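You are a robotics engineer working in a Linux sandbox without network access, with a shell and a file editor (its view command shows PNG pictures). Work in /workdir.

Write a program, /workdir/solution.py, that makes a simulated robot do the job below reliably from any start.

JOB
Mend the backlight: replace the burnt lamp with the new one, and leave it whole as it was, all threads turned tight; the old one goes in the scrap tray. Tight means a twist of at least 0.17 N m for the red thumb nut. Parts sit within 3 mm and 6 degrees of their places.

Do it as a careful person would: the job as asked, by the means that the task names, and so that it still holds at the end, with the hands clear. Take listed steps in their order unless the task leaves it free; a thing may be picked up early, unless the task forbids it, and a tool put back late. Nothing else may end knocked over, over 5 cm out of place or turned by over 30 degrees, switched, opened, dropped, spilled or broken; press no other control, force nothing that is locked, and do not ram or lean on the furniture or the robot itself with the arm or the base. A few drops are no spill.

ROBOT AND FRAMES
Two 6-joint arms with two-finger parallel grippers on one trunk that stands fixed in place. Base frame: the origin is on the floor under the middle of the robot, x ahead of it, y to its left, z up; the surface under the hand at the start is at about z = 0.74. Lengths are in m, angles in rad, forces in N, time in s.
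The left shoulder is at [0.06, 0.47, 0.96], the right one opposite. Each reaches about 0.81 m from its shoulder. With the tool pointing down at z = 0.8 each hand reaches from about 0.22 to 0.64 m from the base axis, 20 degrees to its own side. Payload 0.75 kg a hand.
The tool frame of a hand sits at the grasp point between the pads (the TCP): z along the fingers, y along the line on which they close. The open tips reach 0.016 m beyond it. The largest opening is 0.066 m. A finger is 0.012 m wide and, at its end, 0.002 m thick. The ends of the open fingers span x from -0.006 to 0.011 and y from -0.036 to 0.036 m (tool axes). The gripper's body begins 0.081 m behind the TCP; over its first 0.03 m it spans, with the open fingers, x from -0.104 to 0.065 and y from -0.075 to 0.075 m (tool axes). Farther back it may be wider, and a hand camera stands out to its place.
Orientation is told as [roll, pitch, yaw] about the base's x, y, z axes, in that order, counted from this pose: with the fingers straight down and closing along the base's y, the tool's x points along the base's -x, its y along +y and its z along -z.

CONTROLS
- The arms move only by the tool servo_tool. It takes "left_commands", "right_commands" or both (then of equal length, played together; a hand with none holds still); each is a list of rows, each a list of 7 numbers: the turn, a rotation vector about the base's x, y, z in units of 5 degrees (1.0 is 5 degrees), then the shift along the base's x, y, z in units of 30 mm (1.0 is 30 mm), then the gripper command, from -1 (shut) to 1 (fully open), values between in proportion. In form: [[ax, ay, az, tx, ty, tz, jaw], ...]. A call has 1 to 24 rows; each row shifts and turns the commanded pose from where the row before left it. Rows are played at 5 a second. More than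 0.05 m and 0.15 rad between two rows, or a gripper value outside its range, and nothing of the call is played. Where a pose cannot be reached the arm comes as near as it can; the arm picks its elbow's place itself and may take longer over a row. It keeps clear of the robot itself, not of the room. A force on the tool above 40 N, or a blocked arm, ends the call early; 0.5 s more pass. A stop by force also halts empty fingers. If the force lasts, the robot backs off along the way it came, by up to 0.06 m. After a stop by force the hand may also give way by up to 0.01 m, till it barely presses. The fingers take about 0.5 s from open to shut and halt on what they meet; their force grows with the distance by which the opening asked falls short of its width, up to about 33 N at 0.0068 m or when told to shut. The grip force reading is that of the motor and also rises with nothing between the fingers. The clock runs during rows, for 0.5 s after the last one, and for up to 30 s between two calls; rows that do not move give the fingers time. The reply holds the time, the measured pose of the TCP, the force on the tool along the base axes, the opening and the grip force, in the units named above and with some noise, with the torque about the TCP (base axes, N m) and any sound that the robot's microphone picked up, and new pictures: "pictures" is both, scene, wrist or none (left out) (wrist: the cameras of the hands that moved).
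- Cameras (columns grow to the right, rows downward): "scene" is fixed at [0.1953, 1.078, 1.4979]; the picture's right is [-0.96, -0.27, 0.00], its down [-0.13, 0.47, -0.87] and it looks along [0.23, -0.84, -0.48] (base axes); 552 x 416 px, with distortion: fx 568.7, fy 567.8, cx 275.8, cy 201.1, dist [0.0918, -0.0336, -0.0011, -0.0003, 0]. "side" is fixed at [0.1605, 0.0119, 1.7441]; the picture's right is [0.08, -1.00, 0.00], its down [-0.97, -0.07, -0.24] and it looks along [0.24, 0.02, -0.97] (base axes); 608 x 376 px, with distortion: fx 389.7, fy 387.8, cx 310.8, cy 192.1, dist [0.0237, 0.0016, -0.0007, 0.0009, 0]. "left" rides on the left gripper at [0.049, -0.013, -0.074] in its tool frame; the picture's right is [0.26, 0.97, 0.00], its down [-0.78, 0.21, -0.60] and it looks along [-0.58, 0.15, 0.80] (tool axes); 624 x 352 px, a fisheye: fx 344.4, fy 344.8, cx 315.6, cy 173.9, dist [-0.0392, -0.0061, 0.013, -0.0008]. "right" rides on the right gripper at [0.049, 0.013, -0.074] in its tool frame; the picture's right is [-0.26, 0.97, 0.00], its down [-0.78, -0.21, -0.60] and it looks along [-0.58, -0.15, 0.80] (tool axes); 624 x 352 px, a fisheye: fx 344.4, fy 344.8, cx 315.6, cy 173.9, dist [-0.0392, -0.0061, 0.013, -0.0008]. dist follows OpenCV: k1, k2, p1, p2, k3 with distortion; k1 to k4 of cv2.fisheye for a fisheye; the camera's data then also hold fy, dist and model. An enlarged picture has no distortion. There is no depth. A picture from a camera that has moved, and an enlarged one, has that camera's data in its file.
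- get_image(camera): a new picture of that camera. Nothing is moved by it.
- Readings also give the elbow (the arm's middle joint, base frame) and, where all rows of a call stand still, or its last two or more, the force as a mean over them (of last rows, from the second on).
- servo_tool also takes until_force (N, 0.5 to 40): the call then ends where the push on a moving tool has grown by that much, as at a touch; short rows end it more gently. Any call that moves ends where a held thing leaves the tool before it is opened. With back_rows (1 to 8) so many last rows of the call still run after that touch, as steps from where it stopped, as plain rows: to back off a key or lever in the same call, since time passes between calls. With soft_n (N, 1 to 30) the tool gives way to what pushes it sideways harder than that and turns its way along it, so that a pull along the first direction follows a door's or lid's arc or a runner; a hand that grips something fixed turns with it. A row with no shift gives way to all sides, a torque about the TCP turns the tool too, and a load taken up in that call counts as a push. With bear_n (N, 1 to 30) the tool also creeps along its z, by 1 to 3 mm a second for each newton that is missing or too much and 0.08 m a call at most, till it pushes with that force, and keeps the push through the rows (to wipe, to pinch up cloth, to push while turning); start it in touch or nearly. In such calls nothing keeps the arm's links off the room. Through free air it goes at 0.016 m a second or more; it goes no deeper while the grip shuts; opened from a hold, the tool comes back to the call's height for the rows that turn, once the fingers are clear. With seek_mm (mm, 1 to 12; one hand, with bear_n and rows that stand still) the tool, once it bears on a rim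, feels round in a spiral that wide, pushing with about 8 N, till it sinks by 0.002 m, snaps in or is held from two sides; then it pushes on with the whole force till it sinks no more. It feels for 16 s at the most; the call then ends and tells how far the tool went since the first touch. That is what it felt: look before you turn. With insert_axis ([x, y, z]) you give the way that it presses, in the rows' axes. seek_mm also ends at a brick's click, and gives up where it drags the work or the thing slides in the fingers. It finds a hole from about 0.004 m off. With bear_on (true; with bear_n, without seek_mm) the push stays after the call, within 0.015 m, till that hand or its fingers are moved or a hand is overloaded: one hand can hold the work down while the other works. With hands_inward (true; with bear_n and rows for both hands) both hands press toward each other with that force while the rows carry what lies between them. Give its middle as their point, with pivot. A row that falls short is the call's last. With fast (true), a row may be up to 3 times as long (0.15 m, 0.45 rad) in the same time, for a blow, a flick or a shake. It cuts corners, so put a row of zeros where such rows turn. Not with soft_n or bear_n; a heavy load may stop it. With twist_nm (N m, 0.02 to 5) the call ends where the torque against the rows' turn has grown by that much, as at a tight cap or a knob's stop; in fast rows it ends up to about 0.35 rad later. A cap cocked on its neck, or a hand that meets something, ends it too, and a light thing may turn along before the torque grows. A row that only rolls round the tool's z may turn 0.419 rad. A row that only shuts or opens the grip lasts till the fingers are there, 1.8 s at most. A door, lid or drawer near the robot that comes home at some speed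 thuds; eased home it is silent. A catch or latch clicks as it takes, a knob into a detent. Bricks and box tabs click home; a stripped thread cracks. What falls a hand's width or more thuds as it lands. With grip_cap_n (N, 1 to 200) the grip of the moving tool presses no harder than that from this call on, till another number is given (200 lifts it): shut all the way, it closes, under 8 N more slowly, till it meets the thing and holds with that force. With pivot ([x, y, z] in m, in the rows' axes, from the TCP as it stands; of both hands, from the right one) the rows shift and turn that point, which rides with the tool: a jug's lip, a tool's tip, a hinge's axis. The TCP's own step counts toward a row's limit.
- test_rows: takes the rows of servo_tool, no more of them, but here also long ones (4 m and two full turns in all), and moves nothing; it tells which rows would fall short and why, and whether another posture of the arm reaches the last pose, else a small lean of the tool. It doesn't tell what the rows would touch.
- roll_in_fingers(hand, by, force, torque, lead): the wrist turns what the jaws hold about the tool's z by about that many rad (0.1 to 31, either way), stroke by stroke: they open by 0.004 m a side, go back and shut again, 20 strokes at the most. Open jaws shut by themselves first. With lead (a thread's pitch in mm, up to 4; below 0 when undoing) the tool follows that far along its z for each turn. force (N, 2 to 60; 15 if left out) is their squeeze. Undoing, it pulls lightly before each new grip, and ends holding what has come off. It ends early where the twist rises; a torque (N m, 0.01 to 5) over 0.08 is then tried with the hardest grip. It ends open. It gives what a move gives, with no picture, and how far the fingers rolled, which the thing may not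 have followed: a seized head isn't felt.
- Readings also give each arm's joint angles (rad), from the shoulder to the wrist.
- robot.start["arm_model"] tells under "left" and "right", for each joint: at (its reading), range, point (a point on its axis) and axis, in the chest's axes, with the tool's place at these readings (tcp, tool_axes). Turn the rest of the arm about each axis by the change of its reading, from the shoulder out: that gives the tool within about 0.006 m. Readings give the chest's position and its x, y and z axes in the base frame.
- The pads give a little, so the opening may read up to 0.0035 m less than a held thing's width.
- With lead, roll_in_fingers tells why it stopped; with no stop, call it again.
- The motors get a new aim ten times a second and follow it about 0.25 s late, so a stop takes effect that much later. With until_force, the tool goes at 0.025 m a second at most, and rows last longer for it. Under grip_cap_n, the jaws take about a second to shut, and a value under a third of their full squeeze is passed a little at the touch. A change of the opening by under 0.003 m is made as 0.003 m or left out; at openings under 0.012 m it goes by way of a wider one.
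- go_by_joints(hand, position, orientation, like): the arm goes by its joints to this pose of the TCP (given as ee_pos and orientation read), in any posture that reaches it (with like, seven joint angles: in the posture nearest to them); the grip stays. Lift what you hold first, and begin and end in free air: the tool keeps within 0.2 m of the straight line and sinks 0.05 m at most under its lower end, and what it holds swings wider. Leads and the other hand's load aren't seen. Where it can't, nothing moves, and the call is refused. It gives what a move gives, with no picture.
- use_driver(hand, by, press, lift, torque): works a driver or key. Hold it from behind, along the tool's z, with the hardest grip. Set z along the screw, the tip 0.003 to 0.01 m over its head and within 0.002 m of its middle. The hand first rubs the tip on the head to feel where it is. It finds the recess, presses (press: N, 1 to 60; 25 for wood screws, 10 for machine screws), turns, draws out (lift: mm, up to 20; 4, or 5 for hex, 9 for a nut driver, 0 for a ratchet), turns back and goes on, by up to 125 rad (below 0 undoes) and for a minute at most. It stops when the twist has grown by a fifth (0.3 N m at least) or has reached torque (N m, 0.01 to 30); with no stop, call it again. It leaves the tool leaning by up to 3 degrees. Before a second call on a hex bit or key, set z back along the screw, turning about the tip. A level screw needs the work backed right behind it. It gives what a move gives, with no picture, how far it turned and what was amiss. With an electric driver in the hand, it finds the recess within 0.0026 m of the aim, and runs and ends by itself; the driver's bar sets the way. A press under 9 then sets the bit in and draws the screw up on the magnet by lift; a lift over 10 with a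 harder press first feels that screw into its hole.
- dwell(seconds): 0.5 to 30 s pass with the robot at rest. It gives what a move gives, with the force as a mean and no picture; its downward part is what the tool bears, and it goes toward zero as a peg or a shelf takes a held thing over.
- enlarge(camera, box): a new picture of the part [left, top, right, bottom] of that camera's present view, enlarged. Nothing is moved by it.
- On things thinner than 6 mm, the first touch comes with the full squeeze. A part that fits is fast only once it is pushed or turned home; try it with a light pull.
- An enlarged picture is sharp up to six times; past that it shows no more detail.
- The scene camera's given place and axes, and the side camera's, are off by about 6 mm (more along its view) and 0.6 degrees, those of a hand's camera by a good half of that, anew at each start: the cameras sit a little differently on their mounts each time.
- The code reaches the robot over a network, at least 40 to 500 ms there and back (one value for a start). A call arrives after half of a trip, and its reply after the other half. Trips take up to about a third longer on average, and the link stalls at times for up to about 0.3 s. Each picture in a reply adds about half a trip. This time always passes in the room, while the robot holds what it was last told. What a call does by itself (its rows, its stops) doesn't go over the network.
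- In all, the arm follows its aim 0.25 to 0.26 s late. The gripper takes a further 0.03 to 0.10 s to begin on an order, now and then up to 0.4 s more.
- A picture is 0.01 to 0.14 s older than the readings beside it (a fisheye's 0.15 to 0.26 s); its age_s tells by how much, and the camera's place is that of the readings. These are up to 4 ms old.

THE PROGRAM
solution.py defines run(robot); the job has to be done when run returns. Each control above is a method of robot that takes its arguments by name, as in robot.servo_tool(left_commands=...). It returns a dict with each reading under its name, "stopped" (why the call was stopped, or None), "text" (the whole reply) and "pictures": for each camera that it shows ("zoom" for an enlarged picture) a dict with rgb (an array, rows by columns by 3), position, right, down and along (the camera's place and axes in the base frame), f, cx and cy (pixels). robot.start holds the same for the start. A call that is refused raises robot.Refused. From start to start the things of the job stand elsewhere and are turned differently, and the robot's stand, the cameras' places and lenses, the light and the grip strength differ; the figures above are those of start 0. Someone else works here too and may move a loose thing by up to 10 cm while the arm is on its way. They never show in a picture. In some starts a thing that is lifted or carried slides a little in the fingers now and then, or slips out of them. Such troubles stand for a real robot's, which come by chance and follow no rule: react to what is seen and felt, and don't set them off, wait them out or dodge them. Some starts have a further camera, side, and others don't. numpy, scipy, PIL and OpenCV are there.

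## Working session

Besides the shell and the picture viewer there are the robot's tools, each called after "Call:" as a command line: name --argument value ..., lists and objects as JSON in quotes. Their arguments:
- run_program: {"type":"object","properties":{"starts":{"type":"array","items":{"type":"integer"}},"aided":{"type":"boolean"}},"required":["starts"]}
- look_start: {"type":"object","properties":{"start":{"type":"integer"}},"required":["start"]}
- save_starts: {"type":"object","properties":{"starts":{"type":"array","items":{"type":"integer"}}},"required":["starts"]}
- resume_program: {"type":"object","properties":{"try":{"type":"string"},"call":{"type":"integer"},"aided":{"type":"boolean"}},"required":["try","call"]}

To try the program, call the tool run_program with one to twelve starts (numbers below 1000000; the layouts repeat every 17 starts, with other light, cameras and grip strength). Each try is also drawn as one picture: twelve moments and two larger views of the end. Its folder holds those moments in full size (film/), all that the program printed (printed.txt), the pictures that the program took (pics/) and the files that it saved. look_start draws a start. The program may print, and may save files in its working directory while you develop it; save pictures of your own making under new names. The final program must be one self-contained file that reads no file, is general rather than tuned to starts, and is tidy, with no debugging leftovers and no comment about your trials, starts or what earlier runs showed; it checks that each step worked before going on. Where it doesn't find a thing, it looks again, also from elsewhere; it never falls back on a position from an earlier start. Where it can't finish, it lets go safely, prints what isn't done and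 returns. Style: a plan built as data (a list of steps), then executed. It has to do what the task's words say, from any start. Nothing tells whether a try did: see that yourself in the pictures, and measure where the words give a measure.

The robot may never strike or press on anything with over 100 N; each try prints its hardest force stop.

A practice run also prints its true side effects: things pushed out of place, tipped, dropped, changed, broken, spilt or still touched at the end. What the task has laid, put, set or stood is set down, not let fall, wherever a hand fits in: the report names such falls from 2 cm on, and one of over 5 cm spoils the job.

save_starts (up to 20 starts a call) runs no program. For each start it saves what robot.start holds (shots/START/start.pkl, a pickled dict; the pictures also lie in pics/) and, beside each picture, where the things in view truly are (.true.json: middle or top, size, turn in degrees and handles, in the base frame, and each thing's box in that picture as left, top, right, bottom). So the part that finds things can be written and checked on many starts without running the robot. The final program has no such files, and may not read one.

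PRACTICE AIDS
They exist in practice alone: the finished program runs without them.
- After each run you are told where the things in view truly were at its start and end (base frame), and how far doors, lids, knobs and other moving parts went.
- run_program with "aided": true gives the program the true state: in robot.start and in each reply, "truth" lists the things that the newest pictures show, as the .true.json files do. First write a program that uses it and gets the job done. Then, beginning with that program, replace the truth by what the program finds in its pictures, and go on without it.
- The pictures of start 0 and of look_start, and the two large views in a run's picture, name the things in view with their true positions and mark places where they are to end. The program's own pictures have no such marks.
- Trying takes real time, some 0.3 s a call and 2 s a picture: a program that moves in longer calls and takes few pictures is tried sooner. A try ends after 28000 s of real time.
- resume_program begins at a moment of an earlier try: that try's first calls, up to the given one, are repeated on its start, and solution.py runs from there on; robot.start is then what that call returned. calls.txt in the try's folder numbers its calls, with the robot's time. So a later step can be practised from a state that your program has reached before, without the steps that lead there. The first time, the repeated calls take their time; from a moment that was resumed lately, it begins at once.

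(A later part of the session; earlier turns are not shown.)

```bash
cd /workdir; cat dev/p3_arm.py
```

```text
# ---------------------------------------------------------------- arms

JOINTS = [0, 1, 3, 4, 5, 6]
MOUNT = {"left": twist([0.04858, -0.01287, -0.07398, -0.5438, -0.4185, 1.2640]),
         "right": twist([0.04858, 0.01287, -0.07398, -0.4482, -0.5824, 1.7590])}
PLAY = np.array([0.003, 0.014, 0.004, 0.0015, 0.002, 0.006])  # rad that a command runs ahead of its joint
SAG = np.array([0.0, -0.02, -0.008, 0.0, 0.0, 0.0])  # rad between command and joint under the arm's weight
TIP = 0.016  # fingertips beyond the TCP
PAD = 0.003  # middle of the fingertips along the tool's x
OPEN = 0.066
FINGER_LINES = 1e-3 * np.array([[[0.0, -0.2, 15.8], [6.5, -0.1, 16.0], [0, -1, 1]],
                                [[-2.9, 0.3, 10.8], [-13.3, 3.2, -17.8], [-1, -1, 0]],
                                [[9.4, 3.4, 12.2], [13.0, 11.2, -5.6], [1, 1, 1]]])
FINGER_HULL = 1e-3 * np.array([[-1.5, -0.3, 16], [9, -0.3, 16], [9, 2, 16], [-1.5, 2, 16], [-22, 5, -42],
                               [24, 5, -42], [20, 27, -40], [-20, 27, -40], [14, 30, -18], [14, 42, -30]])
BOX_WIDE, BOX_NEAR, BOX_TIPS = [70, 0, 554, 352], [130, 20, 490, 230], [205, 30, 425, 200]


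class Arm:
    """One arm: its kinematics, what its camera has taught about their errors, and its moves."""

    def __init__(self, robot, side):
        self.robot, self.side = robot, side
        model, chest = robot.start["arm_model"][side], np.array(robot.start["chest position"])
        self.home = np.array(model["at"])[JOINTS]
        self.limits = np.array(model["range"])[JOINTS]
        self.points = np.array(model["point"])[JOINTS] + chest
        self.axes = np.array(model["axis"])[JOINTS]
        self.axes /= np.linalg.norm(self.axes, axis=1, keepdims=True)
        axes = Rotation.from_matrix(np.array(model["tool_axes"]).T).as_matrix()
        self.home_tool = pose(np.array(model["tcp"]) + chest, axes)
        # errors: six joint offsets, the shoulder's place, the camera's seat, two wrist joints' give
        self.errors = np.zeros(17)
        self.doubt = np.diag(np.square([0.05] + [0.025] * 5 + [0.025, 0.025, 0.015] + [0.0035] * 3 + [0.006] * 3 + [0.05] * 2))
        self.q = self.home
        self._read(robot.start)
        self.sag, self.command, self.opening = SAG, self.q, OPEN
        self.adrift, self.still, self.knows_seat = True, True, False  # adrift: the command is not known exactly
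        self.held, self.hold = None, None  # the thing in the fingers, and its pose in the tool's frame

    # -- kinematics

    def _chain(self, q):
        T, points, axes = np.eye(4), [], []
        for point, axis, angle in zip(self.points, self.axes, q - self.home):
            points.append(apply(T, point))
            axes.append(T[:3, :3] @ axis)
            R = rotmat(axis * angle)
            T = T @ pose(point - R @ point, R)
        T = T @ self.home_tool
        return T, np.vstack([np.cross(axes, T[:3, 3] - points).T, np.transpose(axes)])

    def _true(self, q, errors):
        J = self._chain(q)[1]
        q = q + errors[:6] + np.r_[0, 0, 0, errors[15:] * J[2, 3:5], 0]
        T, J = self._chain(q)
        return pose(errors[6:9]) @ T, J

    def _seat(self, errors):
        return MOUNT[self.side] @ twist(errors[9:15])

    def solve(self, goal, q=None, true=True):
        """Joint readings that put the tool at the goal, or None."""
        q = np.array(self.q if q is None else q)
        for _ in range(40):
            T, J = self._true(q, self.errors) if true else self._chain(q)
            miss = gap(T, goal)
            if np.abs(miss).max() < 2e-6:
                return q
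            step = np.linalg.solve(J.T @ J + 1e-6 * np.eye(6), J.T @ miss)
            q += step * min(1.0, 0.4 / np.abs(step).max())
            q[2] = max(q[2], 0.22)
        return None

    @property
    def tool(self):
        return self._true(self.q, self.errors)[0]

    @property
    def seat(self):
        return self._seat(self.errors)

    # -- readings and pictures

    def _read(self, reply):
        side = self.side
        self.reply = reply
        self.width = reply[side + "_gripper_width"]
        self.force, self.twist = np.array(reply[side + "_ft_force"]), reply[side + "_ft_torque"][2]
        q = np.array(reply[side + "_joint angles"])[JOINTS]
        R = Rotation.from_euler("xyz", reply[side + "_orientation"]).as_matrix() @ DOWN[:3, :3]
        self._refine(q, pose(reply[side + "_ee_pos"], R), 6e-4)

    def _refine(self, q, tool, turn_noise):
        """Blends the coarse joint readings with the finer reading of the tool's pose."""
        T, J = self._chain(q)
        w = 1 / np.square([1e-4] * 3 + [turn_noise] * 3)
        self.q = q + np.linalg.solve(J.T @ (J * w[:, None]) + np.eye(6) / 1e-3 ** 2, J.T @ (w * gap(T, tool)))

    def look(self, box=BOX_NEAR):
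        if not self.still:
            self.rest()
        view = View(self.robot.enlarge(camera=self.side, box=box)["pictures"]["zoom"])
        self._refine(self.q, view.camera @ inv(MOUNT[self.side]), 1e-4)
        view.camera = self.tool @ self.seat
        view.slopes = self._slopes(lambda errors: self._true(self.q, errors)[0] @ self._seat(errors))
        J = adjoint(inv(view.camera) @ pose(self.tool[:3, 3])) @ self._chain(self.q)[1]
        view.doubt = view.slopes @ self.doubt @ view.slopes.T + J @ J.T * 8e-4 ** 2 + spread(2e-4, 2e-4, 1e-3, 1e-3)
        for side in (-1, 1):
            view.mask_out(apply(inv(self.seat), (FINGER_HULL + [0, self.width / 2, 0]) * [1, side, 1]))
        return view

    def _slopes(self, camera):
        back = inv(camera(self.errors))
        return np.transpose([untwist(back @ camera(self.errors + step)) / 1e-5 for step in 1e-5 * np.eye(17)])

    def learn(self, slopes, fit):
        """Learns the arm's errors from how far a fit lies from its guess."""
        gain = self.doubt @ slopes.T @ np.linalg.inv(fit.doubt)
        self.errors = self.errors + gain @ untwist(fit.guess @ inv(fit.seen))
        self.doubt = self.doubt - gain @ (fit.doubt - fit.left) @ gain.T

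    def learn_seat(self):
        """Finds how the camera sits on its mount from the outline of the fingers, at two openings."""
        def fingers(eye):
            lines = FINGER_LINES + np.outer([1, 1, 0], [0, self.width / 2, 0])
            return [line_edge("black", *line * [1, side, 1], 0.001) for side in (-1, 1) for line in lines]
        slopes, fits = self._slopes(self._seat), []
        for opening in (0.036, OPEN):
            self.jaws(opening)
            view = self.look()
            view.free = np.ones_like(view.free)
            fits.append(Fit(view, fingers, inv(self.seat), slopes @ self.doubt @ slopes.T + spread(1e-4, 1e-4, 2e-4, 2e-4)))
        self.knows_seat = all(fit.good(0.7) for fit in fits) and norm(gap(fits[0].seen, fits[1].seen)[:3]) < 0.0015
        if self.knows_seat:
            self.learn(slopes, fits[1])

    def loosen(self):
        """Allows for a new landmark, whose place is known only roughly."""
        self.doubt = self.doubt + np.diag(np.square([0.006] + [0.002] * 5 + [0.003] * 3 + [0] * 8))

    def in_hand(self, view, doubt):
        """Fits the held thing, takes over its pose in the fingers, and masks it out of the view."""
        thing, guess = self.held, inv(self.seat) @ self.hold
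        tilt = min(20 * doubt, 0.06)
        doubt = np.diag(np.square([doubt, 0.0006, doubt, 0.01, tilt, 0.01]))
        if thing.round:  # its picture does not tell its depth
            doubt = spread(0.001, 1e-5, 1e-5, 1e-5)
        fit = Fit(view, thing.outline, guess, adjoint(guess) @ doubt @ adjoint(guess).T, thing.rough)
        if fit.good(0.6):
            self.hold = self.seat @ fit.seen
        view.mask_out(apply(inv(self.seat) @ self.hold, thing.corners()), 6)
        return fit

    def reach(self, point):
        return norm(point[:2] - self.points[1][:2] - self.errors[6:8])

    def heading(self, point):
        towards = point - self.points[1]
        return np.arctan2(towards[1], towards[0])

    def overlook(self, point, distance, yaw, pitch=0.0):
        """A pose that shows the point in the clear part of the picture; the hand leans out if it must."""
        camera, heading = self.seat[:3, 3], self.heading(point)
        ray = np.array([-0.32, -6 * camera[1], 0.945])
        for lean in np.arange(0, 0.9, 0.07):
            R = level((0, 0, 0), heading) @ turn(y=-lean) @ turn(z=yaw - heading) @ turn(y=pitch) @ DOWN
            goal = pose(point - R[:3, :3] @ (camera + distance * ray), R)
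            if self.posture(goal, 0.7) is not None:
                return goal
        return None

    # -- moves

    def _load(self, q):
        """How hard the arm's weight bears on each joint, against a middling posture."""
        return np.array([1, (self.reach(self._chain(q)[0][:3, 3]) / 0.49) ** 2, 1, 1, 1, 1])

    def _hold(self, q):
        """The command that would hold the joints there if they had no friction."""
        return q + self.sag * self._load(q)

    def wake(self, q):
        """Goes by the joints to these readings; from then on the command is known exactly."""
        self.command = self._hold(q)
        goal = self._chain(self.command)[0]
        angles = Rotation.from_matrix((goal @ DOWN)[:3, :3]).as_euler("xyz")
        self._read(self.robot.go_by_joints(hand=self.side, position=goal[:3, 3].tolist(), orientation=angles.tolist(),
                                           like=np.insert(self.command, 2, 0).tolist()))
        self.adrift, self.still = bool(self.reply["stopped"]), False

    def play(self, rows, **options):
        self.still = not np.any(rows)
        rows = [[float(v) for v in row] + [self.opening / OPEN * 2 - 1] for row in rows]
        for first in range(0, len(rows), 24):
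            self._read(self.robot.servo_tool(**{self.side + "_commands": rows[first:first + 24]}, **options))
            if self.reply["stopped"]:
                self.command, self.adrift = self._hold(self.q), True
                raise Stopped("the %s hand was stopped: %s" % (self.side, self.reply["stopped"]))

    def rest(self, rows=1, **options):
        self.play(np.zeros((rows, 6)), **options)

    def jaws(self, opening, **options):
        self.opening = min(opening, OPEN)
        self.rest(3, **options)

    def drive(self, commands, **options):
        """Takes the command through these joint angles, one set a row."""
        rows = []
        for command in commands:
            step = gap(self._chain(self.command)[0], self._chain(command)[0])
            longest = 0.145 if (command - self.command)[:5].any() else 0.41
            parts = int(max(norm(step[:3]) / 0.048, norm(step[3:]) / longest)) + 1
            rows += [np.r_[step[3:] / np.radians(5), step[:3] / 0.03] / parts] * parts
            self.command = command
        self.play(rows, **options)

    def follow(self, path, free=True, **options):
        """Drives through joint readings, taking up each joint's play as it sets off."""
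        lead = np.clip((self.command - self._hold(self.q)) / (PLAY * self._load(self.q)), -1, 1)
        last, run, commands = self.q, np.zeros(6), []
        for q in path:
            way = np.sign(q - last) * (np.abs(q - last) > 3e-4)
            run = np.where(way * run < 0, 0, run) + q - last
            lead, last = np.where(way != 0, way, lead), q
            commands.append(self._hold(q) + lead * PLAY * self._load(q))
        self.drive(commands, **options)
        if free:
            self.sag = self.sag - 0.1 * np.clip(self.q - last, -0.01, 0.01) * (np.abs(run) > 0.015)

    def line(self, goal, speed):
        """Joint readings that take the TCP to the goal in a straight line, easing in and out."""
        start, end = self.tool, self.posture(goal)
        if end is None:
            raise Failed("the %s hand cannot reach %s" % (self.side, goal[:3, 3].round(3)))
        length = norm(goal[:3, 3] - start[:3, 3])
        n = int(max(length / (0.2 * speed), np.abs(end - self.q).max() / min(0.13, 2 * speed)) * 1.2) + 1
        path = []
        for t in np.arange(1, n + 1) / n:
            t -= np.sin(2 * np.pi * t) / (8 * np.pi)
            q = self.q + t * (end - self.q)
            straight = self.solve(pose(start[:3, 3] + t * (goal - start)[:3, 3], self._true(q, self.errors)[0]), q)
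            path.append(q if straight is None else straight)
        return path

    def glide(self, goal, speed=0.15, free=True):
        self.follow(self.line(goal, speed), free)

    def posture(self, goal, bend=0.42):
        """Joint readings for the goal with the elbow up and bent at least so far, or None."""
        heading = self.heading(goal[:3, 3])
        roll = wrap(yaw_of(goal @ DOWN) - heading)
        q = self.solve(goal, [heading * self.axes[0, 2], 0.6, 1.1, 0.0, 1.45, roll])
        if q is None or q[2] < bend or (q < self.limits[:, 0] + 0.04).any() or (q > self.limits[:, 1] - 0.04).any():
            return None
        return q

    def trim(self, step):
        """One small correction of the joints that leaves the sticky shoulder where it is."""
        step = step * [1, 0, 1, 1, 1, 1]
        lead = 0.5 * np.clip(self.command - self._hold(self.q), -PLAY, PLAY) * [1, 0, 1, 1, 1, 1]
        lead = np.where(np.abs(step) > 0.25 * PLAY, PLAY * np.sign(step), lead)
        self.drive([self._hold(self.q + step) + lead])

    def settle(self, goal, within, height=0.002, tries=10):
        """Corrects until the readings put the tool at the goal; the demand eases with each try."""
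        weights = np.array([1, 1, 0.5, 0.05, 0.05, 0.06])
        for done in range(tries):
            miss, J = gap(self.tool, goal), self._chain(self.q)[1]
            if norm(miss[:2]) < within * (1 + done / tries) and abs(miss[2]) < height and norm(miss[3:]) < 0.016:
                return
            if abs(np.linalg.solve(J, miss)[1]) > 0.014:
                self.glide(goal, 0.05)
            else:
                self.trim(np.linalg.lstsq(J * weights[:, None] * [1, 0, 1, 1, 1, 1], miss * weights, rcond=None)[0])

    def sunk(self, q, height):
        """These joint readings, with the shoulder alone turned to put the TCP at that height."""
        for _ in range(3):
            T, J = self._true(q, self.errors)
            q = q + np.eye(6)[1] * (height - T[2, 3]) / J[2, 1]
        return q

    def aim(self, goal, hover):
        """Hovers so that the shoulder alone can take the tool down to the goal, however it sticks."""
        end = self.posture(goal)
        above = self._true(self.sunk(end, goal[2, 3] + hover), self.errors)[0]
        if norm(gap(self.tool, above)[:3]) > 0.003:
            self.glide(above, 0.04)
        for done in range(12):
            miss = gap(self._true(self.sunk(self.q, goal[2, 3]), self.errors)[0], goal)
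            if norm(miss[:2]) < 0.0004 * (1 + done / 8) and norm(miss[3:]) < 0.012:
                return
            self.trim(end - self.q)

    def dip(self, height):
        self.relax()
        self.follow(np.linspace(self.q, self.sunk(self.q, height), 5)[1:], free=False)

    def nearest(self, goal):
        """The goal, drawn in toward the shoulder as far as need be."""
        inward = rotmat((0, 0, self.heading(goal[:3, 3])))[:, 0]
        drawn = (pose(-pull * inward) @ goal for pull in np.arange(0, 0.2, 0.005))
        return next((T for T in drawn if self.posture(T, 0.55) is not None), goal)

    def rise(self, height, speed=0.08):
        """Goes straight up to that height, if it is below it."""
        if self.tool[2, 3] < height - 0.004:
            self.glide(self.nearest(shift(z=height - self.tool[2, 3]) @ self.tool), speed)

    def travel(self, goal, height, speed=0.15):
        """Goes to the goal and keeps above that height on the way."""
        if norm(gap(self.tool, goal)[:2]) > 0.02 or norm(gap(self.tool, goal)[3:]) > 0.3:
            self.rise(height)
            if goal[2, 3] < height - 0.004:
                self.glide(self.nearest(shift(z=height - goal[2, 3]) @ goal), speed)
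                speed = 0.08
        self.glide(self.nearest(goal), speed)

    def shove(self, goal):
        """Slides a gripped thing over the board. A push outward bends the arm down, so it is aimed higher."""
        way = goal[:2, 3] - self.tool[:2, 3]
        rise = 0.012 * max(np.cos(np.arctan2(way[1], way[0]) - self.heading(goal[:3, 3])), 0)
        self.follow([q + rise * np.linalg.inv(self._chain(q)[1])[:, 2] for q in self.line(goal, 0.04)], free=False)
        for _ in range(8):
            miss = gap(self.tool, goal) * [1, 1, 0, 0, 0, 1]
            if norm(miss[:2]) < 0.001 and abs(miss[5]) < 0.008:
                break
            self.nudge(miss * min(0.7, 0.004 / (norm(miss[:2]) + 1e-9)))

    def press(self, goal, beyond):
        """Goes down gently and aims beyond the goal; tells how far above the goal it came to rest."""
        self.glide(shift(z=-beyond) @ goal, 0.02, free=False)
        return self.tool[2, 3] - goal[2, 3]

    def relax(self):
        """Puts the command in the middle of the play, so that the arm neither creeps nor pushes."""
        self.drive([self._hold(self.q)])

    def roll(self, to, **options):
        """Rolls the last joint to that reading."""
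        angles = np.linspace(self.command[5], to, int(abs(to - self.command[5]) / 0.4) + 2)[1:]
        self.drive([np.r_[self.command[:5], angle] for angle in angles], **options)

    def wind(self, end, twist):
        """Rolls clockwise toward that reading, step by step, till it twice meets the twist; tells whether it did."""
        felt, met = 0.0, 0
        while met < 2 and self.command[5] > end:
            self.roll(max(self.command[5] - np.clip(1.5 * (twist - felt), 0.07, 0.35), end))
            felt = self.twist
            if felt > twist / 2:
                self.rest()
                felt = (felt + self.twist) / 2
            met += felt >= twist
        return met == 2

    def wiggle(self):
        """Stirs the fingertips round, so that a part pressed on a pin finds its way."""
        angles = np.linspace(0, 4 * np.pi, 17)[1:]
        stir = [np.sin(a / 4) * np.array([0, 0, 0, 0.012 * np.cos(a), 0.012 * np.sin(a), 0]) for a in angles]
        self.drive(self.command + np.array(stir))

    def nudge(self, step, **options):
        """Shifts and turns the command a little, without regard to the play."""
        self.drive([self.command + np.linalg.solve(self._chain(self.command)[1], step)], **options)
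```

```bash
cd /workdir; cat dev/p2_vis.py; cat dev/dbg.py dev/dbg2.py
```

```text
# ---------------------------------------------------------------- pictures

CUES = {  # from the logarithms of red, green and blue: greater on the thing than beside it
    "warm": lambda r, g, b: r - b,
    "red": lambda r, g, b: 1.5 * (r - g),
    "tan": lambda r, g, b: 2.4 * (r - g) - 0.8 * (g - b),
    "light": lambda r, g, b: 1.5 * g,
    "dark": lambda r, g, b: -g,
    "black": lambda r, g, b: -np.maximum(np.maximum(r, g), np.maximum(b, np.log(62))),
    "slate": lambda r, g, b: 1.5 * (r - b) - g,
}


def sample(image, uv):
    flat = uv.reshape(len(uv), -1, 2).astype(np.float32)
    out = cv2.remap(image, flat[..., 0], flat[..., 1], cv2.INTER_LINEAR, borderMode=cv2.BORDER_REPLICATE)
    return out.reshape(uv.shape[:-1] + image.shape[2:])


class View:
    """An undistorted picture with its camera."""

    def __init__(self, picture):
        self.rgb = picture["rgb"].astype(np.float32)
        self.f = picture["f"]
        self.centre = np.array([picture["cx"], picture["cy"]])
        axes = np.column_stack([picture[k] for k in ("right", "down", "along")])
        self.camera = pose(picture["position"], Rotation.from_matrix(axes).as_matrix())
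        self.doubt = spread(0.008, 0.012, 0.012, 0.012)
        self.free = np.ones(self.rgb.shape[:2], np.uint8)
        self.logs = np.log(cv2.GaussianBlur(self.rgb, (0, 0), 0.8) + 12)

    def project(self, P):
        return P[..., :2] / np.maximum(P[..., 2:], 1e-4) * self.f + self.centre

    def cue(self, name):
        return CUES[name](*cv2.split(self.logs))

    def sees(self, uv):
        inside = (uv > 4).all(-1) & (uv < np.array(self.free.shape[::-1]) - 5).all(-1)
        inside[inside] = self.free[uv[inside, 1].astype(int), uv[inside, 0].astype(int)] > 0
        return inside

    def fit(self, outline, place, doubt, rough=0.0):
        """Fits a thing near a place in the room; the doubt is that of the place, in the thing's own frame."""
        guess = inv(self.camera) @ place
        fit = Fit(self, outline, guess, self.doubt + adjoint(guess) @ doubt @ adjoint(guess).T, rough)
        fit.place = self.camera @ fit.seen
        return fit

    def mask_out(self, P, margin=4):
        """Leaves the outline of these points (camera frame) out of all fits."""
        hull = cv2.convexHull(np.clip(self.project(P), -2e4, 2e4).astype(np.int32))
        cv2.fillConvexPoly(self.free, hull, 0)
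        cv2.polylines(self.free, [hull], True, 0, 2 * margin)


# An outline is a list of (cue, points, tangents, outward normals) in the thing's frame.

def line_edge(cue, a, b, outward, step=0.002):
    a, b = np.array(a, float), np.array(b, float)
    n = max(2, int(norm(b - a) / step))
    P = a + ((np.arange(n) + 0.5) / n)[:, None] * (b - a)
    return cue, P, np.tile((b - a) / norm(b - a), (n, 1)), np.tile(np.array(outward, float), (n, 1))


def silhouette(P, outward, low, high, bevel, eye):
    """Moves points of a plan to where the bevelled wall over them ends, as seen from the eye."""
    corners = np.array([(-bevel, high), (0, high - bevel), (0, low + bevel), (-bevel, low)])
    Q = P * [1, 1, 0] + corners[:, None, :1] * outward + corners[:, None, 1:] * [0, 0, 1]
    out = ((Q - eye) * outward).sum(2) / np.maximum(eye[2] - Q[..., 2], 1e-3)
    return Q[out.argmax(0), np.arange(len(P))]


def box_edges(cue, half, low, high, eye, bevel=0.0, hole=False, walls=True, centre=(0, 0), step=0.0025):
    """Outline of an upright block, or of a window; without walls, only where its top ends it."""
    edges = []
    for axis in (0, 1):
        for side in (-1, 1):
            along, outward = np.zeros((2, 3))
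            along[1 - axis], outward[axis] = half[1 - axis] - 0.001 - bevel, -side if hole else side
            mid = np.r_[centre, 0] + side * half[axis] * np.abs(outward)
            if walls or (eye - mid) @ outward < 0:
                mid = silhouette(mid[None], outward[None], low, high, bevel, eye)[0]
                edges.append(line_edge(cue, mid - along, mid + along, outward, step))
    return edges


def round_edge(cue, centre, radius, low, high, eye, bevel=0.0, hole=False, n=40):
    """Outline of an upright cylinder, or of a bore."""
    a = (np.arange(n) + 0.5) * 2 * np.pi / n
    radial = np.column_stack([np.cos(a), np.sin(a), np.zeros(n)])
    outward = -radial if hole else radial
    P = silhouette(np.r_[centre, 0] + radius * radial, outward, low, high, bevel, eye)
    return cue, P, np.cross([0, 0, 1], radial), outward


def unhidden(edges, eye, blocks):
    """Drops the points that blocks, given as (low corner, high corner), hide from the eye."""
    kept = []
    for cue, P, tangent, outward in edges:
        seen = np.ones(len(P), bool)
        for Q in (P, P + 0.001 * outward):
            ray = np.where(np.abs(eye - Q) < 1e-9, 1e-9, eye - Q)
            for low, high in blocks:
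                a, b = (np.add(low, 3e-4) - Q) / ray, (np.subtract(high, 3e-4) - Q) / ray
                enter, leave = np.minimum(a, b).max(1), np.maximum(a, b).min(1)
                seen &= ~((enter < leave) & (leave > 0) & (enter < 1))
        kept.append((cue, P[seen], tangent[seen], outward[seen]))
    return kept


class Fit:
    """Fits an outline to a picture. `seen` is the thing's pose in the camera's frame."""

    def __init__(self, view, outline, guess, doubt, rough=0.0):
        self.view, self.outline, self.guess, self.doubt = view, outline, guess, doubt
        self.seen, self.left, self.share, self.count = guess, doubt, 0.0, 0
        self.cues = {}
        if not self._lay_out():
            return
        J = self._slopes()
        reach = 3 * np.sqrt(np.einsum("ij,jk,ik->i", J, doubt, J).mean())
        if reach > 9:
            self._search(min(reach, 90))
        slack = rough * view.f / max(guess[2, 3], 0.05)
        for span in (10, 7, 5, 3, 3):
            if span < reach + 3 and self._lay_out():
                self._solve(*self._find_edges(span + slack), span / 2.5 + 2 * slack)
        if self._lay_out():
            target, weight = self._find_edges(3 + slack)
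            miss = ((target - self.uv) * self.normal).sum(1)
            self.hits = (np.abs(miss) < 1.2 + slack) & (weight > 0.3)
            self.share, self.count = self.hits.mean(), int(self.hits.sum())

    def good(self, share=0.55, count=25):
        return self.share >= share and self.count >= count

    def _lay_out(self):
        """Projects the outline; keeps the points that the picture shows."""
        view, T = self.view, self.seen
        edges = self.outline(inv(T)[:3, 3])
        names = np.concatenate([[e[0]] * len(e[1]) for e in edges])
        P, tangent, outward = (np.vstack([e[i] for e in edges]) for i in (1, 2, 3))
        uv = view.project(apply(T, P))
        along = view.project(apply(T, P + 1e-4 * tangent)) - uv
        normal = along[:, ::-1] * [1, -1] / (np.linalg.norm(along, axis=1, keepdims=True) + 1e-12)
        normal *= np.sign(((view.project(apply(T, P + 1e-4 * outward)) - uv) * normal).sum(1, keepdims=True))
        keep = view.sees(uv) & (apply(T, P)[:, 2] > 0.015)
        self.names, self.P, self.uv, self.normal = names[keep], P[keep], uv[keep], normal[keep]
        for name in set(self.names) - set(self.cues):
            self.cues[name] = view.cue(name)
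        return keep.sum() >= 8

    def _slopes(self):
        """How far each edge point moves along its normal per small motion of the thing."""
        Q = apply(self.seen, self.P)
        g = self.view.f / Q[:, 2:] * np.column_stack([self.normal, -(self.normal * Q[:, :2]).sum(1) / Q[:, 2]])
        return np.hstack([g, np.cross(Q, g)])

    def _search(self, reach):
        """Slides, turns and scales the outline over the blurred picture."""
        steps = np.arange(-reach, reach + 1, 3.0)
        slides = np.stack(np.meshgrid(steps, steps), -1).reshape(-1, 2)
        free = cv2.erode(self.view.free, np.ones((7, 7), np.uint8))[..., None]
        slopes = {name: np.dstack(np.gradient(cv2.GaussianBlur(image, (0, 0), 3))[::-1]) * free
                  for name, image in self.cues.items()}
        pick = np.arange(len(self.P)) % (1 + len(self.P) // 160) == 0
        middle, best = self.uv.mean(0), (-np.inf,)
        turns = np.linspace(-1, 1, 7) * min(0.14, 3 * np.sqrt(np.trace(self.doubt[3:, 3:]) / 2))
        for angle in turns:
            for scale in (0.94, 1.0, 1.06) if reach > 25 else (1.0,):
                moved = scale * (self.uv - middle) @ rotmat((0, 0, angle))[:2, :2].T + middle
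                score = -0.02 * np.square(slides / reach).sum(1) * pick.sum() / 10
                for name, slope in slopes.items():
                    k = pick & (self.names == name)
                    if k.any():
                        fall = -(sample(slope, moved[k] + slides[:, None]) * self.normal[k]).sum(2)
                        score = score + np.clip(fall, -0.03, 0.07).sum(1)
                if score.max() > best[0]:
                    best = score.max(), moved + slides[score.argmax()]
        self._solve(best[1], np.ones(len(self.P)), 30, noise=1.0)

    def _find_edges(self, span):
        steps = np.arange(-span - 1, span + 1.01, 0.5)
        sideways = np.arange(-2, 3)[:, None] * (self.normal[:, ::-1] * [1, -1])[:, None, None]
        grid = self.uv[:, None, None] + steps[:, None, None] * self.normal[:, None, None] + sideways
        profile = np.zeros(grid.shape[:2])
        for name, image in self.cues.items():
            if (self.names == name).any():
                profile[self.names == name] = sample(image, grid[self.names == name]).mean(2)
        fall, at = profile[:, :-4] - profile[:, 4:], steps[2:-2]
        best = (np.minimum(fall, 0.5) + 0.1 * fall - 0.1 * (at / span) ** 2).argmax(1)
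        offset, strength = at[best], fall[np.arange(len(best)), best]
        if span <= 3:
            colour = sample(self.view.rgb, grid).mean(2)
            change = np.square(colour[:, 2:] - colour[:, :-2]).sum(2) * (np.abs(steps[1:-1] - offset[:, None]) < 1.6)
            offset = (change * steps[1:-1]).sum(1) / (change.sum(1) + 1e-9)
        return self.uv + offset[:, None] * self.normal, np.clip(strength / 0.2 - 0.25, 0, 1)

    def _solve(self, target, weight, scale, noise=None):
        prior = np.linalg.inv(self.doubt)
        noise = noise or 1.0 + scale / 2  # px; neighbours share their errors
        for _ in range(5):
            miss = ((target - self.view.project(apply(self.seen, self.P))) * self.normal).sum(1)
            w = weight / (1 + (miss / scale) ** 2) ** 2 / noise ** 2
            J = self._slopes()
            self.left = np.linalg.inv(J.T @ (J * w[:, None]) + prior)
            step = self.left @ (J.T @ (w * miss) + prior @ untwist(self.guess @ inv(self.seen)))
            self.seen = twist(step) @ self.seen

import pickle
np.set_printoptions(precision=4, suppress=True, linewidth=200)
LOG=[]
def mm(v): return (np.asarray(v)*1000).round(1).tolist()
def dg(v): return np.degrees(v).round(2).tolist()
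def draw(fit,name):
    im=fit.view.rgb[...,::-1].astype(np.uint8).copy(); im[fit.view.free==0,0]=90
    if hasattr(fit,'hits') and len(fit.hits)==len(fit.uv):
        for u,g in zip(fit.uv,fit.hits): cv2.circle(im,tuple(int(round(x)) for x in u),1,(0,255,0) if g else (0,0,255),-1)
    cv2.imwrite(name+'.png',im)
def keep(view,name,**k):
    cv2.imwrite(name+'.png',view.rgb[...,::-1].astype(np.uint8)); LOG.append(dict(name=name,f=view.f,c=view.centre,camera=view.camera,doubt=view.doubt,**k))
def dump(): pickle.dump(LOG,open('log.pkl','wb'))
def brief(r):
    return ' | '.join(l for l in r['text'].split('\n') if not any(l.startswith(k) for k in ('chest','left_elbow','right_elbow')) and 'joints allow' not in l and 'joint angles' not in l and not l.startswith(OTHER[0]))
OTHER=['right_']
def state(arms): return repr({a.side:(a.errors.tolist(),a.doubt.tolist(),a.opening) for a in arms})
def at(p,yaw=0,roll=0,pitch=0): return pose(p)@turn(z=np.radians(yaw))@turn(y=np.radians(pitch))@turn(x=np.radians(roll))@DOWN
class Spy:
    def __init__(s,robot,n=0): s.r=robot; s.start=robot.start; s.Refused=robot.Refused; s.calls=[]; s.n=n
    def __getattr__(s,n):
        def f(**k):
            r=getattr(s.r,n)(**k); s.n+=1; s.calls.append((n,k,{a:b for a,b in r.items() if a!='pictures'})); return r
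        return f
    def dump(s): pickle.dump(({a:b for a,b in s.start.items() if a!='pictures'},s.calls),open('calls.pkl','wb'))
    def truth(s):
        return {t['name']+str(i):t['centre']+[t['yaw'],t['tilt']] for i,t in enumerate(s.calls[-1][2].get('truth',[])) if 'centre' in t and 'tilt' in t}
def save(robot,tag,arms,**more):
    A={a.side:{k:(v if k!='reply' else {x:y for x,y in v.items() if x!='pictures'}) for k,v in a.__dict__.items() if k!='robot'} for a in arms}
    pickle.dump(dict(n=robot.n,arms=A,**more),open('state_%s.pkl'%tag,'wb')); print('saved',tag,'at call',robot.n)
def restore(robot):
    import base64
    S=pickle.loads(base64.b64decode(STATE)); robot=Spy(robot,S['n']); arms=[]
    for side in ('left','right'):
        a=Arm.__new__(Arm); a.__dict__.update(S['arms'][side]); a.robot=robot; arms.append(a)
    return robot,arms[0],arms[1],S

# ---- development harness
import traceback,base64,sys
STATE=None; STOP_AT=None; VERBOSE=1; TRIES=3
FITS=[]
_Fit_init=Fit.__init__
def _fi(s,view,outline,*a,**k):
    _Fit_init(s,view,outline,*a,**k); FITS.append(s); del FITS[:-6]
Fit.__init__=_fi
def P(T): return '(%.1f %.1f %.1f|%.1f t%.1f)'%(*(T[:3,3]*1000),np.degrees(yaw_of(T)),np.degrees(tilt_of(T)))
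_sight=Job.sight
def _s(s,arm,thing,*a,**k):
    try: return _sight(s,arm,thing,*a,**k)
    finally:
        if VERBOSE>1 or FITS[-1].share<0.8: print('   #%d sight'%arm.robot.n,arm.side[0],thing.name,P(thing.place),round(FITS[-1].share,2),FITS[-1].count)
        if FITS[-1].share<0.8: draw(FITS[-1],'low_%d'%arm.robot.n)
Job.sight=_s
_ih=Arm.in_hand
def _i(s,view,doubt):
    h=s.hold; f=_ih(s,view,doubt)
    if VERBOSE>1 or f.share<0.7 or norm(untwist(inv(h)@s.hold)[:3])>0.0015: print('   #%d in hand'%s.robot.n,s.held.name,mm(untwist(inv(h)@s.hold)[:3]),dg(untwist(inv(h)@s.hold)[3:]),round(f.share,2),f.count,'w',s.width)
    if f.share<0.7: draw(f,'hand_%d'%s.robot.n)
    return f
Arm.in_hand=_i
_look=Arm.look
def _l(s,*a,**k):
    v=_look(s,*a,**k); LOG.append(dict(name='pics/%03d_zoom'%s.robot.n,n=s.robot.n,side=s.side,f=v.f,c=v.centre,camera=v.camera,doubt=v.doubt,seat=s.seat,width=s.width,hold=s.hold,held=s.held and s.held.name)); return v
Arm.look=_l
_nh=Job.nut_height
def _n(s,*a):
    global VERBOSE
    V=VERBOSE; VERBOSE=min(V,1)
    try: h=_nh(s,*a)
    finally: VERBOSE=V
    if V: print('h%.1f'%(h*1000),end=' ')
    return h
Job.nut_height=_n
_pr=Arm.press
def _p(s,goal,beyond):
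    m=gap(s.tool,goal); r=_pr(s,goal,beyond)
    if VERBOSE>1 or VERBOSE and abs(r)>0.0025: print('   #%d press'%s.robot.n,s.held.name,'from',mm(m[:3]),'to',mm(gap(s.tool,goal)[:3]),dg(gap(s.tool,goal)[3:]),'F',s.force)
    return r
Arm.press=_p
def pack(job):
    names={id(t):k for k,t in job.__dict__.items() if isinstance(t,(Thing,Arm)) and k!='active'}
    def conv(v):
        if id(v) in names: return ('@obj',names[id(v)])
        if callable(v): return ('@fn',v.__name__)
        if isinstance(v,dict) and 'pictures' in v: return {x:y for x,y in v.items() if x not in('pictures','truth')}
        return v
    S={k:{a:conv(b) for a,b in t.__dict__.items() if a!='robot'} for k,t in job.__dict__.items() if isinstance(t,(Thing,Arm)) and k!='active'}
    S['job']={a:conv(b) for a,b in job.__dict__.items() if a not in S and a!='things'}
    return S
def unpack(job,S):
    def conv(v):
        if isinstance(v,tuple) and len(v)==2 and isinstance(v[0],str): return getattr(job,v[1]) if v[0]=='@obj' else globals()[v[1]]
        return v
    for k,d in S.items():
        o=job if k=='job' else getattr(job,k)
        for a,b in d.items():
            if isinstance(o,Thing) and a in ('grip','spins','rough'): continue
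            setattr(o,a,conv(b))
def truth(robot,*names):
    for c in robot.calls[::-1]:
        if c[2].get('truth'): return [(t['name'][:9],t['centre'],t.get('yaw'),t.get('tilt')) for t in c[2]['truth'] if 'centre' in t and any(n in t['name'] for n in names)]
def snap(job,tag,step):
    pickle.dump(dict(n=job.left.robot.n,step=step,S=pack(job),start={a:b for a,b in job.left.robot.start.items() if a not in('pictures','truth','text')}),open('state_%s.pkl'%tag,'wb'))
def run(robot):
    first=0
    if STATE:
        D=pickle.loads(base64.b64decode(STATE)); robot=Spy(robot,D['n']); robot.start=D['start']
        job=Job(robot); unpack(job,D['S']); first=D['step']
    else: robot=Spy(robot); job=Job(robot)
    try:
        if 'experiment' in globals(): return experiment(job)
        for number,(what,step,*names) in list(enumerate(PLAN))[first:STOP_AT]:
            snap(job,number,number); print('== %d #%d %s'%(number,robot.n,what))
            for k in range(TRIES):
                try:
                    if k: job.recover()
                    step(job,*(getattr(job,n) for n in names)); break
                except (Failed,robot.Refused) as e:
                    print('  !! #%d'%robot.n,repr(e)[:300],'at',[(f.name,f.lineno) for f in traceback.extract_tb(sys.exc_info()[2])][1:])
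                    say('!! step',number,'#%d'%robot.n,str(e)[:110])
                    if FITS: draw(FITS[-1],'fail_%d'%robot.n)
            else: say('GAVE UP'); job.let_go(); return
            if step is Job.lay_out: print('   home',P(job.home),'work',P(job.work),'shelf',P(job.shelf),'new',P(job.new.place),'tray',P(job.tray.place),'rails',P(job.rails.place))
        snap(job,'end',number+1); say('done #%d'%robot.n)
    finally: dump(); robot.dump()
_wind=Arm.wind
def _w(s,end,tw):
    q=s.command[5]; r=_wind(s,end,tw)
    if VERBOSE: print('wind %.1f>%.2f %s tz%.2f lag%.3f'%(q,s.command[5],r,s.twist,s.q[5]-s.command[5]))
    return r
Arm.wind=_w
_os=Job.over_seat
def _os2(s,arm):
    r=_os(s,arm)
    if VERBOSE: print('   #%d over seat'%arm.robot.n,mm(r[:3,3]),'hold',mm(arm.hold[:3,3]))
    return r
Job.over_seat=_os2
import builtins
OUT=open('log.txt','w'); say=builtins.print
def print(*a,**k): say(*a,**k,file=OUT); OUT.flush()
```

```bash
cd /workdir; sed -n 255,292p dev/p5_job.py; cat dev/lib.py rep.py mont.py; cat dev/p1_geom.py dev/p2_vis.py dev/p3_arm.py dev/p4_shapes.py dev/p5_job.py > solution.py; python3 -m py_compile solution.py; ls runs | tail -12
```

```text
        self.sight(arm, thing)

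    def bring(self, thing, place, arm):
        """Has this arm pick the thing up for the place; the other hands it over where it must."""
        if self.choose_grip(arm, thing, place) is None:
            other, between = self.right if arm is self.left else self.left, self.spot_between(thing, self.bodies(thing))
            self.pick(other, thing, between)
            self.set_down(other, between)
        self.pick(arm, thing, place)

    def pick(self, arm, thing, goal):
        grip = self.choose_grip(arm, thing, goal)
        if grip is None:
            raise Failed("the %s is out of reach" % thing.name)
        self.grip(arm, thing, grip)
        self.lift(arm, 0.07 if thing is self.pile and thing.mounted else 0.015)

    # -- the steps

    def find_backlight(self):
        for arm in (self.left, self.right):
            self.park(arm)
        if self.base.place is None:
            self.find(self.base)
        self.base.place = self.base.place @ turn(z=np.pi * (self.base.place[1, 0] > 0))

    def calibrate(self):
        self.study(self.left, self.base, STUDIES)
        self.study(self.right, self.base, STUDIES[:2])
        if not (self.left.knows_seat and self.right.knows_seat):
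            raise Failed("the fingers are not to be made out")

    def find_the_rest(self):
        for thing in (self.tray, self.new, self.rails):
            if thing.place is None:
                self.find(thing)
                if thing is self.tray and self.nearer(thing.place[:3, 3]) is self.right:
                    self.study(self.right, self.tray, STUDIES[1:3], 0.01)
import pickle,numpy as np
exec(''.join(open('/workdir/dev/'+f).read() for f in ('p1_geom.py','p2_vis.py','p3_arm.py','p4_shapes.py','p5_job.py','dbg.py')))
class Fake:
    def __init__(s,start): s.start=start
def rd(r,side): return pose(r[side+'_ee_pos'],Rotation.from_euler('xyz',r[side+'_orientation']).as_matrix()@DOWN[:3,:3])
def views(run):
    out={}
    for l in pickle.load(open(run+'/log.pkl','rb')):
        v=View(dict(rgb=cv2.imread(run+'/'+l['name']+'.png')[...,::-1],f=l['f'],cx=l['c'][0],cy=l['c'][1],position=l['camera'][:3,3],right=l['camera'][:3,0],down=l['camera'][:3,1],along=l['camera'][:3,2]))
        v.doubt=l['doubt']; v.meta=l
        if 'free' in l: v.free=l['free']
        out[l['name']]=v
    return out
def rect(v,place,half,z,res,grid=None):
    x=np.arange(-half[0],half[0],res); y=np.arange(half[1],-half[1],-res); X,Y=np.meshgrid(x,y)
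    uv=v.project(apply(inv(v.camera)@place,np.dstack([X,Y,0*X+z]))); im=sample(v.rgb,uv)[...,::-1].astype(np.uint8).copy()
    if grid:
        for g in np.arange(-int(half[0]/grid),int(half[0]/grid)+1)*grid: u=int(round((g+half[0])/res)); cv2.line(im,(u,0),(u,12),(0,0,255)); cv2.putText(im,'%d'%round(g*1000),(u-6,22),0,0.3,(0,0,255))
        for g in np.arange(-int(half[1]/grid),int(half[1]/grid)+1)*grid: u=int(round((half[1]-g)/res)); cv2.line(im,(0,u),(12,u),(0,0,255)); cv2.putText(im,'%d'%round(g*1000),(14,u+3),0,0.3,(0,0,255))
    return im
def vw(run,n,cache={}):
    if run not in cache: cache[run]={l['n']:l for l in pickle.load(open(run+'/log.pkl','rb')) if 'n' in l}
    l=cache[run][n]
    import os
    Z=sorted((x for x in os.listdir(run+'/pics') if x.endswith('zoom.png')),key=lambda x:int(x.split('_')[0])); f=run+'/pics/'+Z[len(Z)-len(cache[run])+sorted(cache[run]).index(n)]
    v=View(dict(rgb=cv2.imread(f)[...,::-1],f=l['f'],cx=l['c'][0],cy=l['c'][1],position=l['camera'][:3,3],right=l['camera'][:3,0],down=l['camera'][:3,1],along=l['camera'][:3,2]))
    v.doubt=l['doubt']; v.meta=l
    for side in (-1,1): v.mask_out(apply(inv(l['seat']),(FINGER_HULL+[0,l['width']/2,0])*[1,side,1]))
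    return v
def crop(fit,r=130,k=600,gain=1.0):
    v=fit.view; c=fit.uv.mean(0); s=k/(2*r); M=np.array([[s,0,k/2-s*c[0]],[0,s,k/2-s*c[1]]]); im=cv2.warpAffine(np.clip(v.rgb[...,::-1]*gain,0,255).astype(np.uint8),M,(k,k),flags=cv2.INTER_CUBIC)
    for u,g in zip(fit.uv,fit.hits): cv2.circle(im,tuple(int(round(x)) for x in M@np.r_[u,1]),1,(0,255,0) if g else (255,255,0),-1)
    return im
def sheet(ims,cols,out='/tmp/m.png'):
    ims=list(ims)
    while len(ims)%cols: ims.append(ims[0]*0)
    cv2.imwrite(out,np.vstack([np.hstack(ims[i:i+cols]) for i in range(0,len(ims),cols)]))
def P(T): return '(%.1f %.1f %.1f|%.1f t%.1f)'%(*(T[:3,3]*1000),np.degrees(yaw_of(T)),np.degrees(tilt_of(T)))
class F:
    def __init__(s,p): s.p='/workdir/dev/'+p; s.s=open(s.p).read()
    def __call__(s,a,b):
        assert s.s.count(a)==1,(s.s.count(a),a)
        s.s=s.s.replace(a,b); open(s.p,'w').write(s.s)
    def between(s,a,b,new):
        i=s.s.index(a); j=s.s.index(b,i); s.s=s.s[:i]+new+s.s[j:]; open(s.p,'w').write(s.s)
import cv2, numpy as np, sys
def mont(files, out, cols=3, w=624, labels=None):
    ims=[]
    for k,f in enumerate(files):
        im=cv2.imread(f) if isinstance(f,str) else f.copy()
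        if im is None: im=np.zeros((100,624,3),np.uint8)
        s=w/im.shape[1]
        im=cv2.resize(im,(w,int(im.shape[0]*s)),interpolation=cv2.INTER_AREA if s<1 else cv2.INTER_CUBIC)
        lab=labels[k] if labels else ('/'.join(f.split('/')[-3:]) if isinstance(f,str) else str(k))
        cv2.putText(im,lab,(4,14),0,0.45,(0,255,255),1)
        ims.append(im)
    rows=[]
    for i in range(0,len(ims),cols):
        r=ims[i:i+cols]; h=max(a.shape[0] for a in r)
        r=np.hstack([np.pad(a,((0,h-a.shape[0]),(0,0),(0,0))) for a in r])
        rows.append(np.pad(r,((0,0),(0,w*min(cols,len(ims))-r.shape[1]),(0,0))))
    cv2.imwrite(out,np.vstack(rows))
if __name__=='__main__':
    mont(sys.argv[4:],sys.argv[1],int(sys.argv[2]),int(sys.argv[3]))
036_start27
036_start3
036_start4
037_start27
038_start14
039_start14
040_start11
040_start13
040_start15
040_start5
040_start7
040_start8
```

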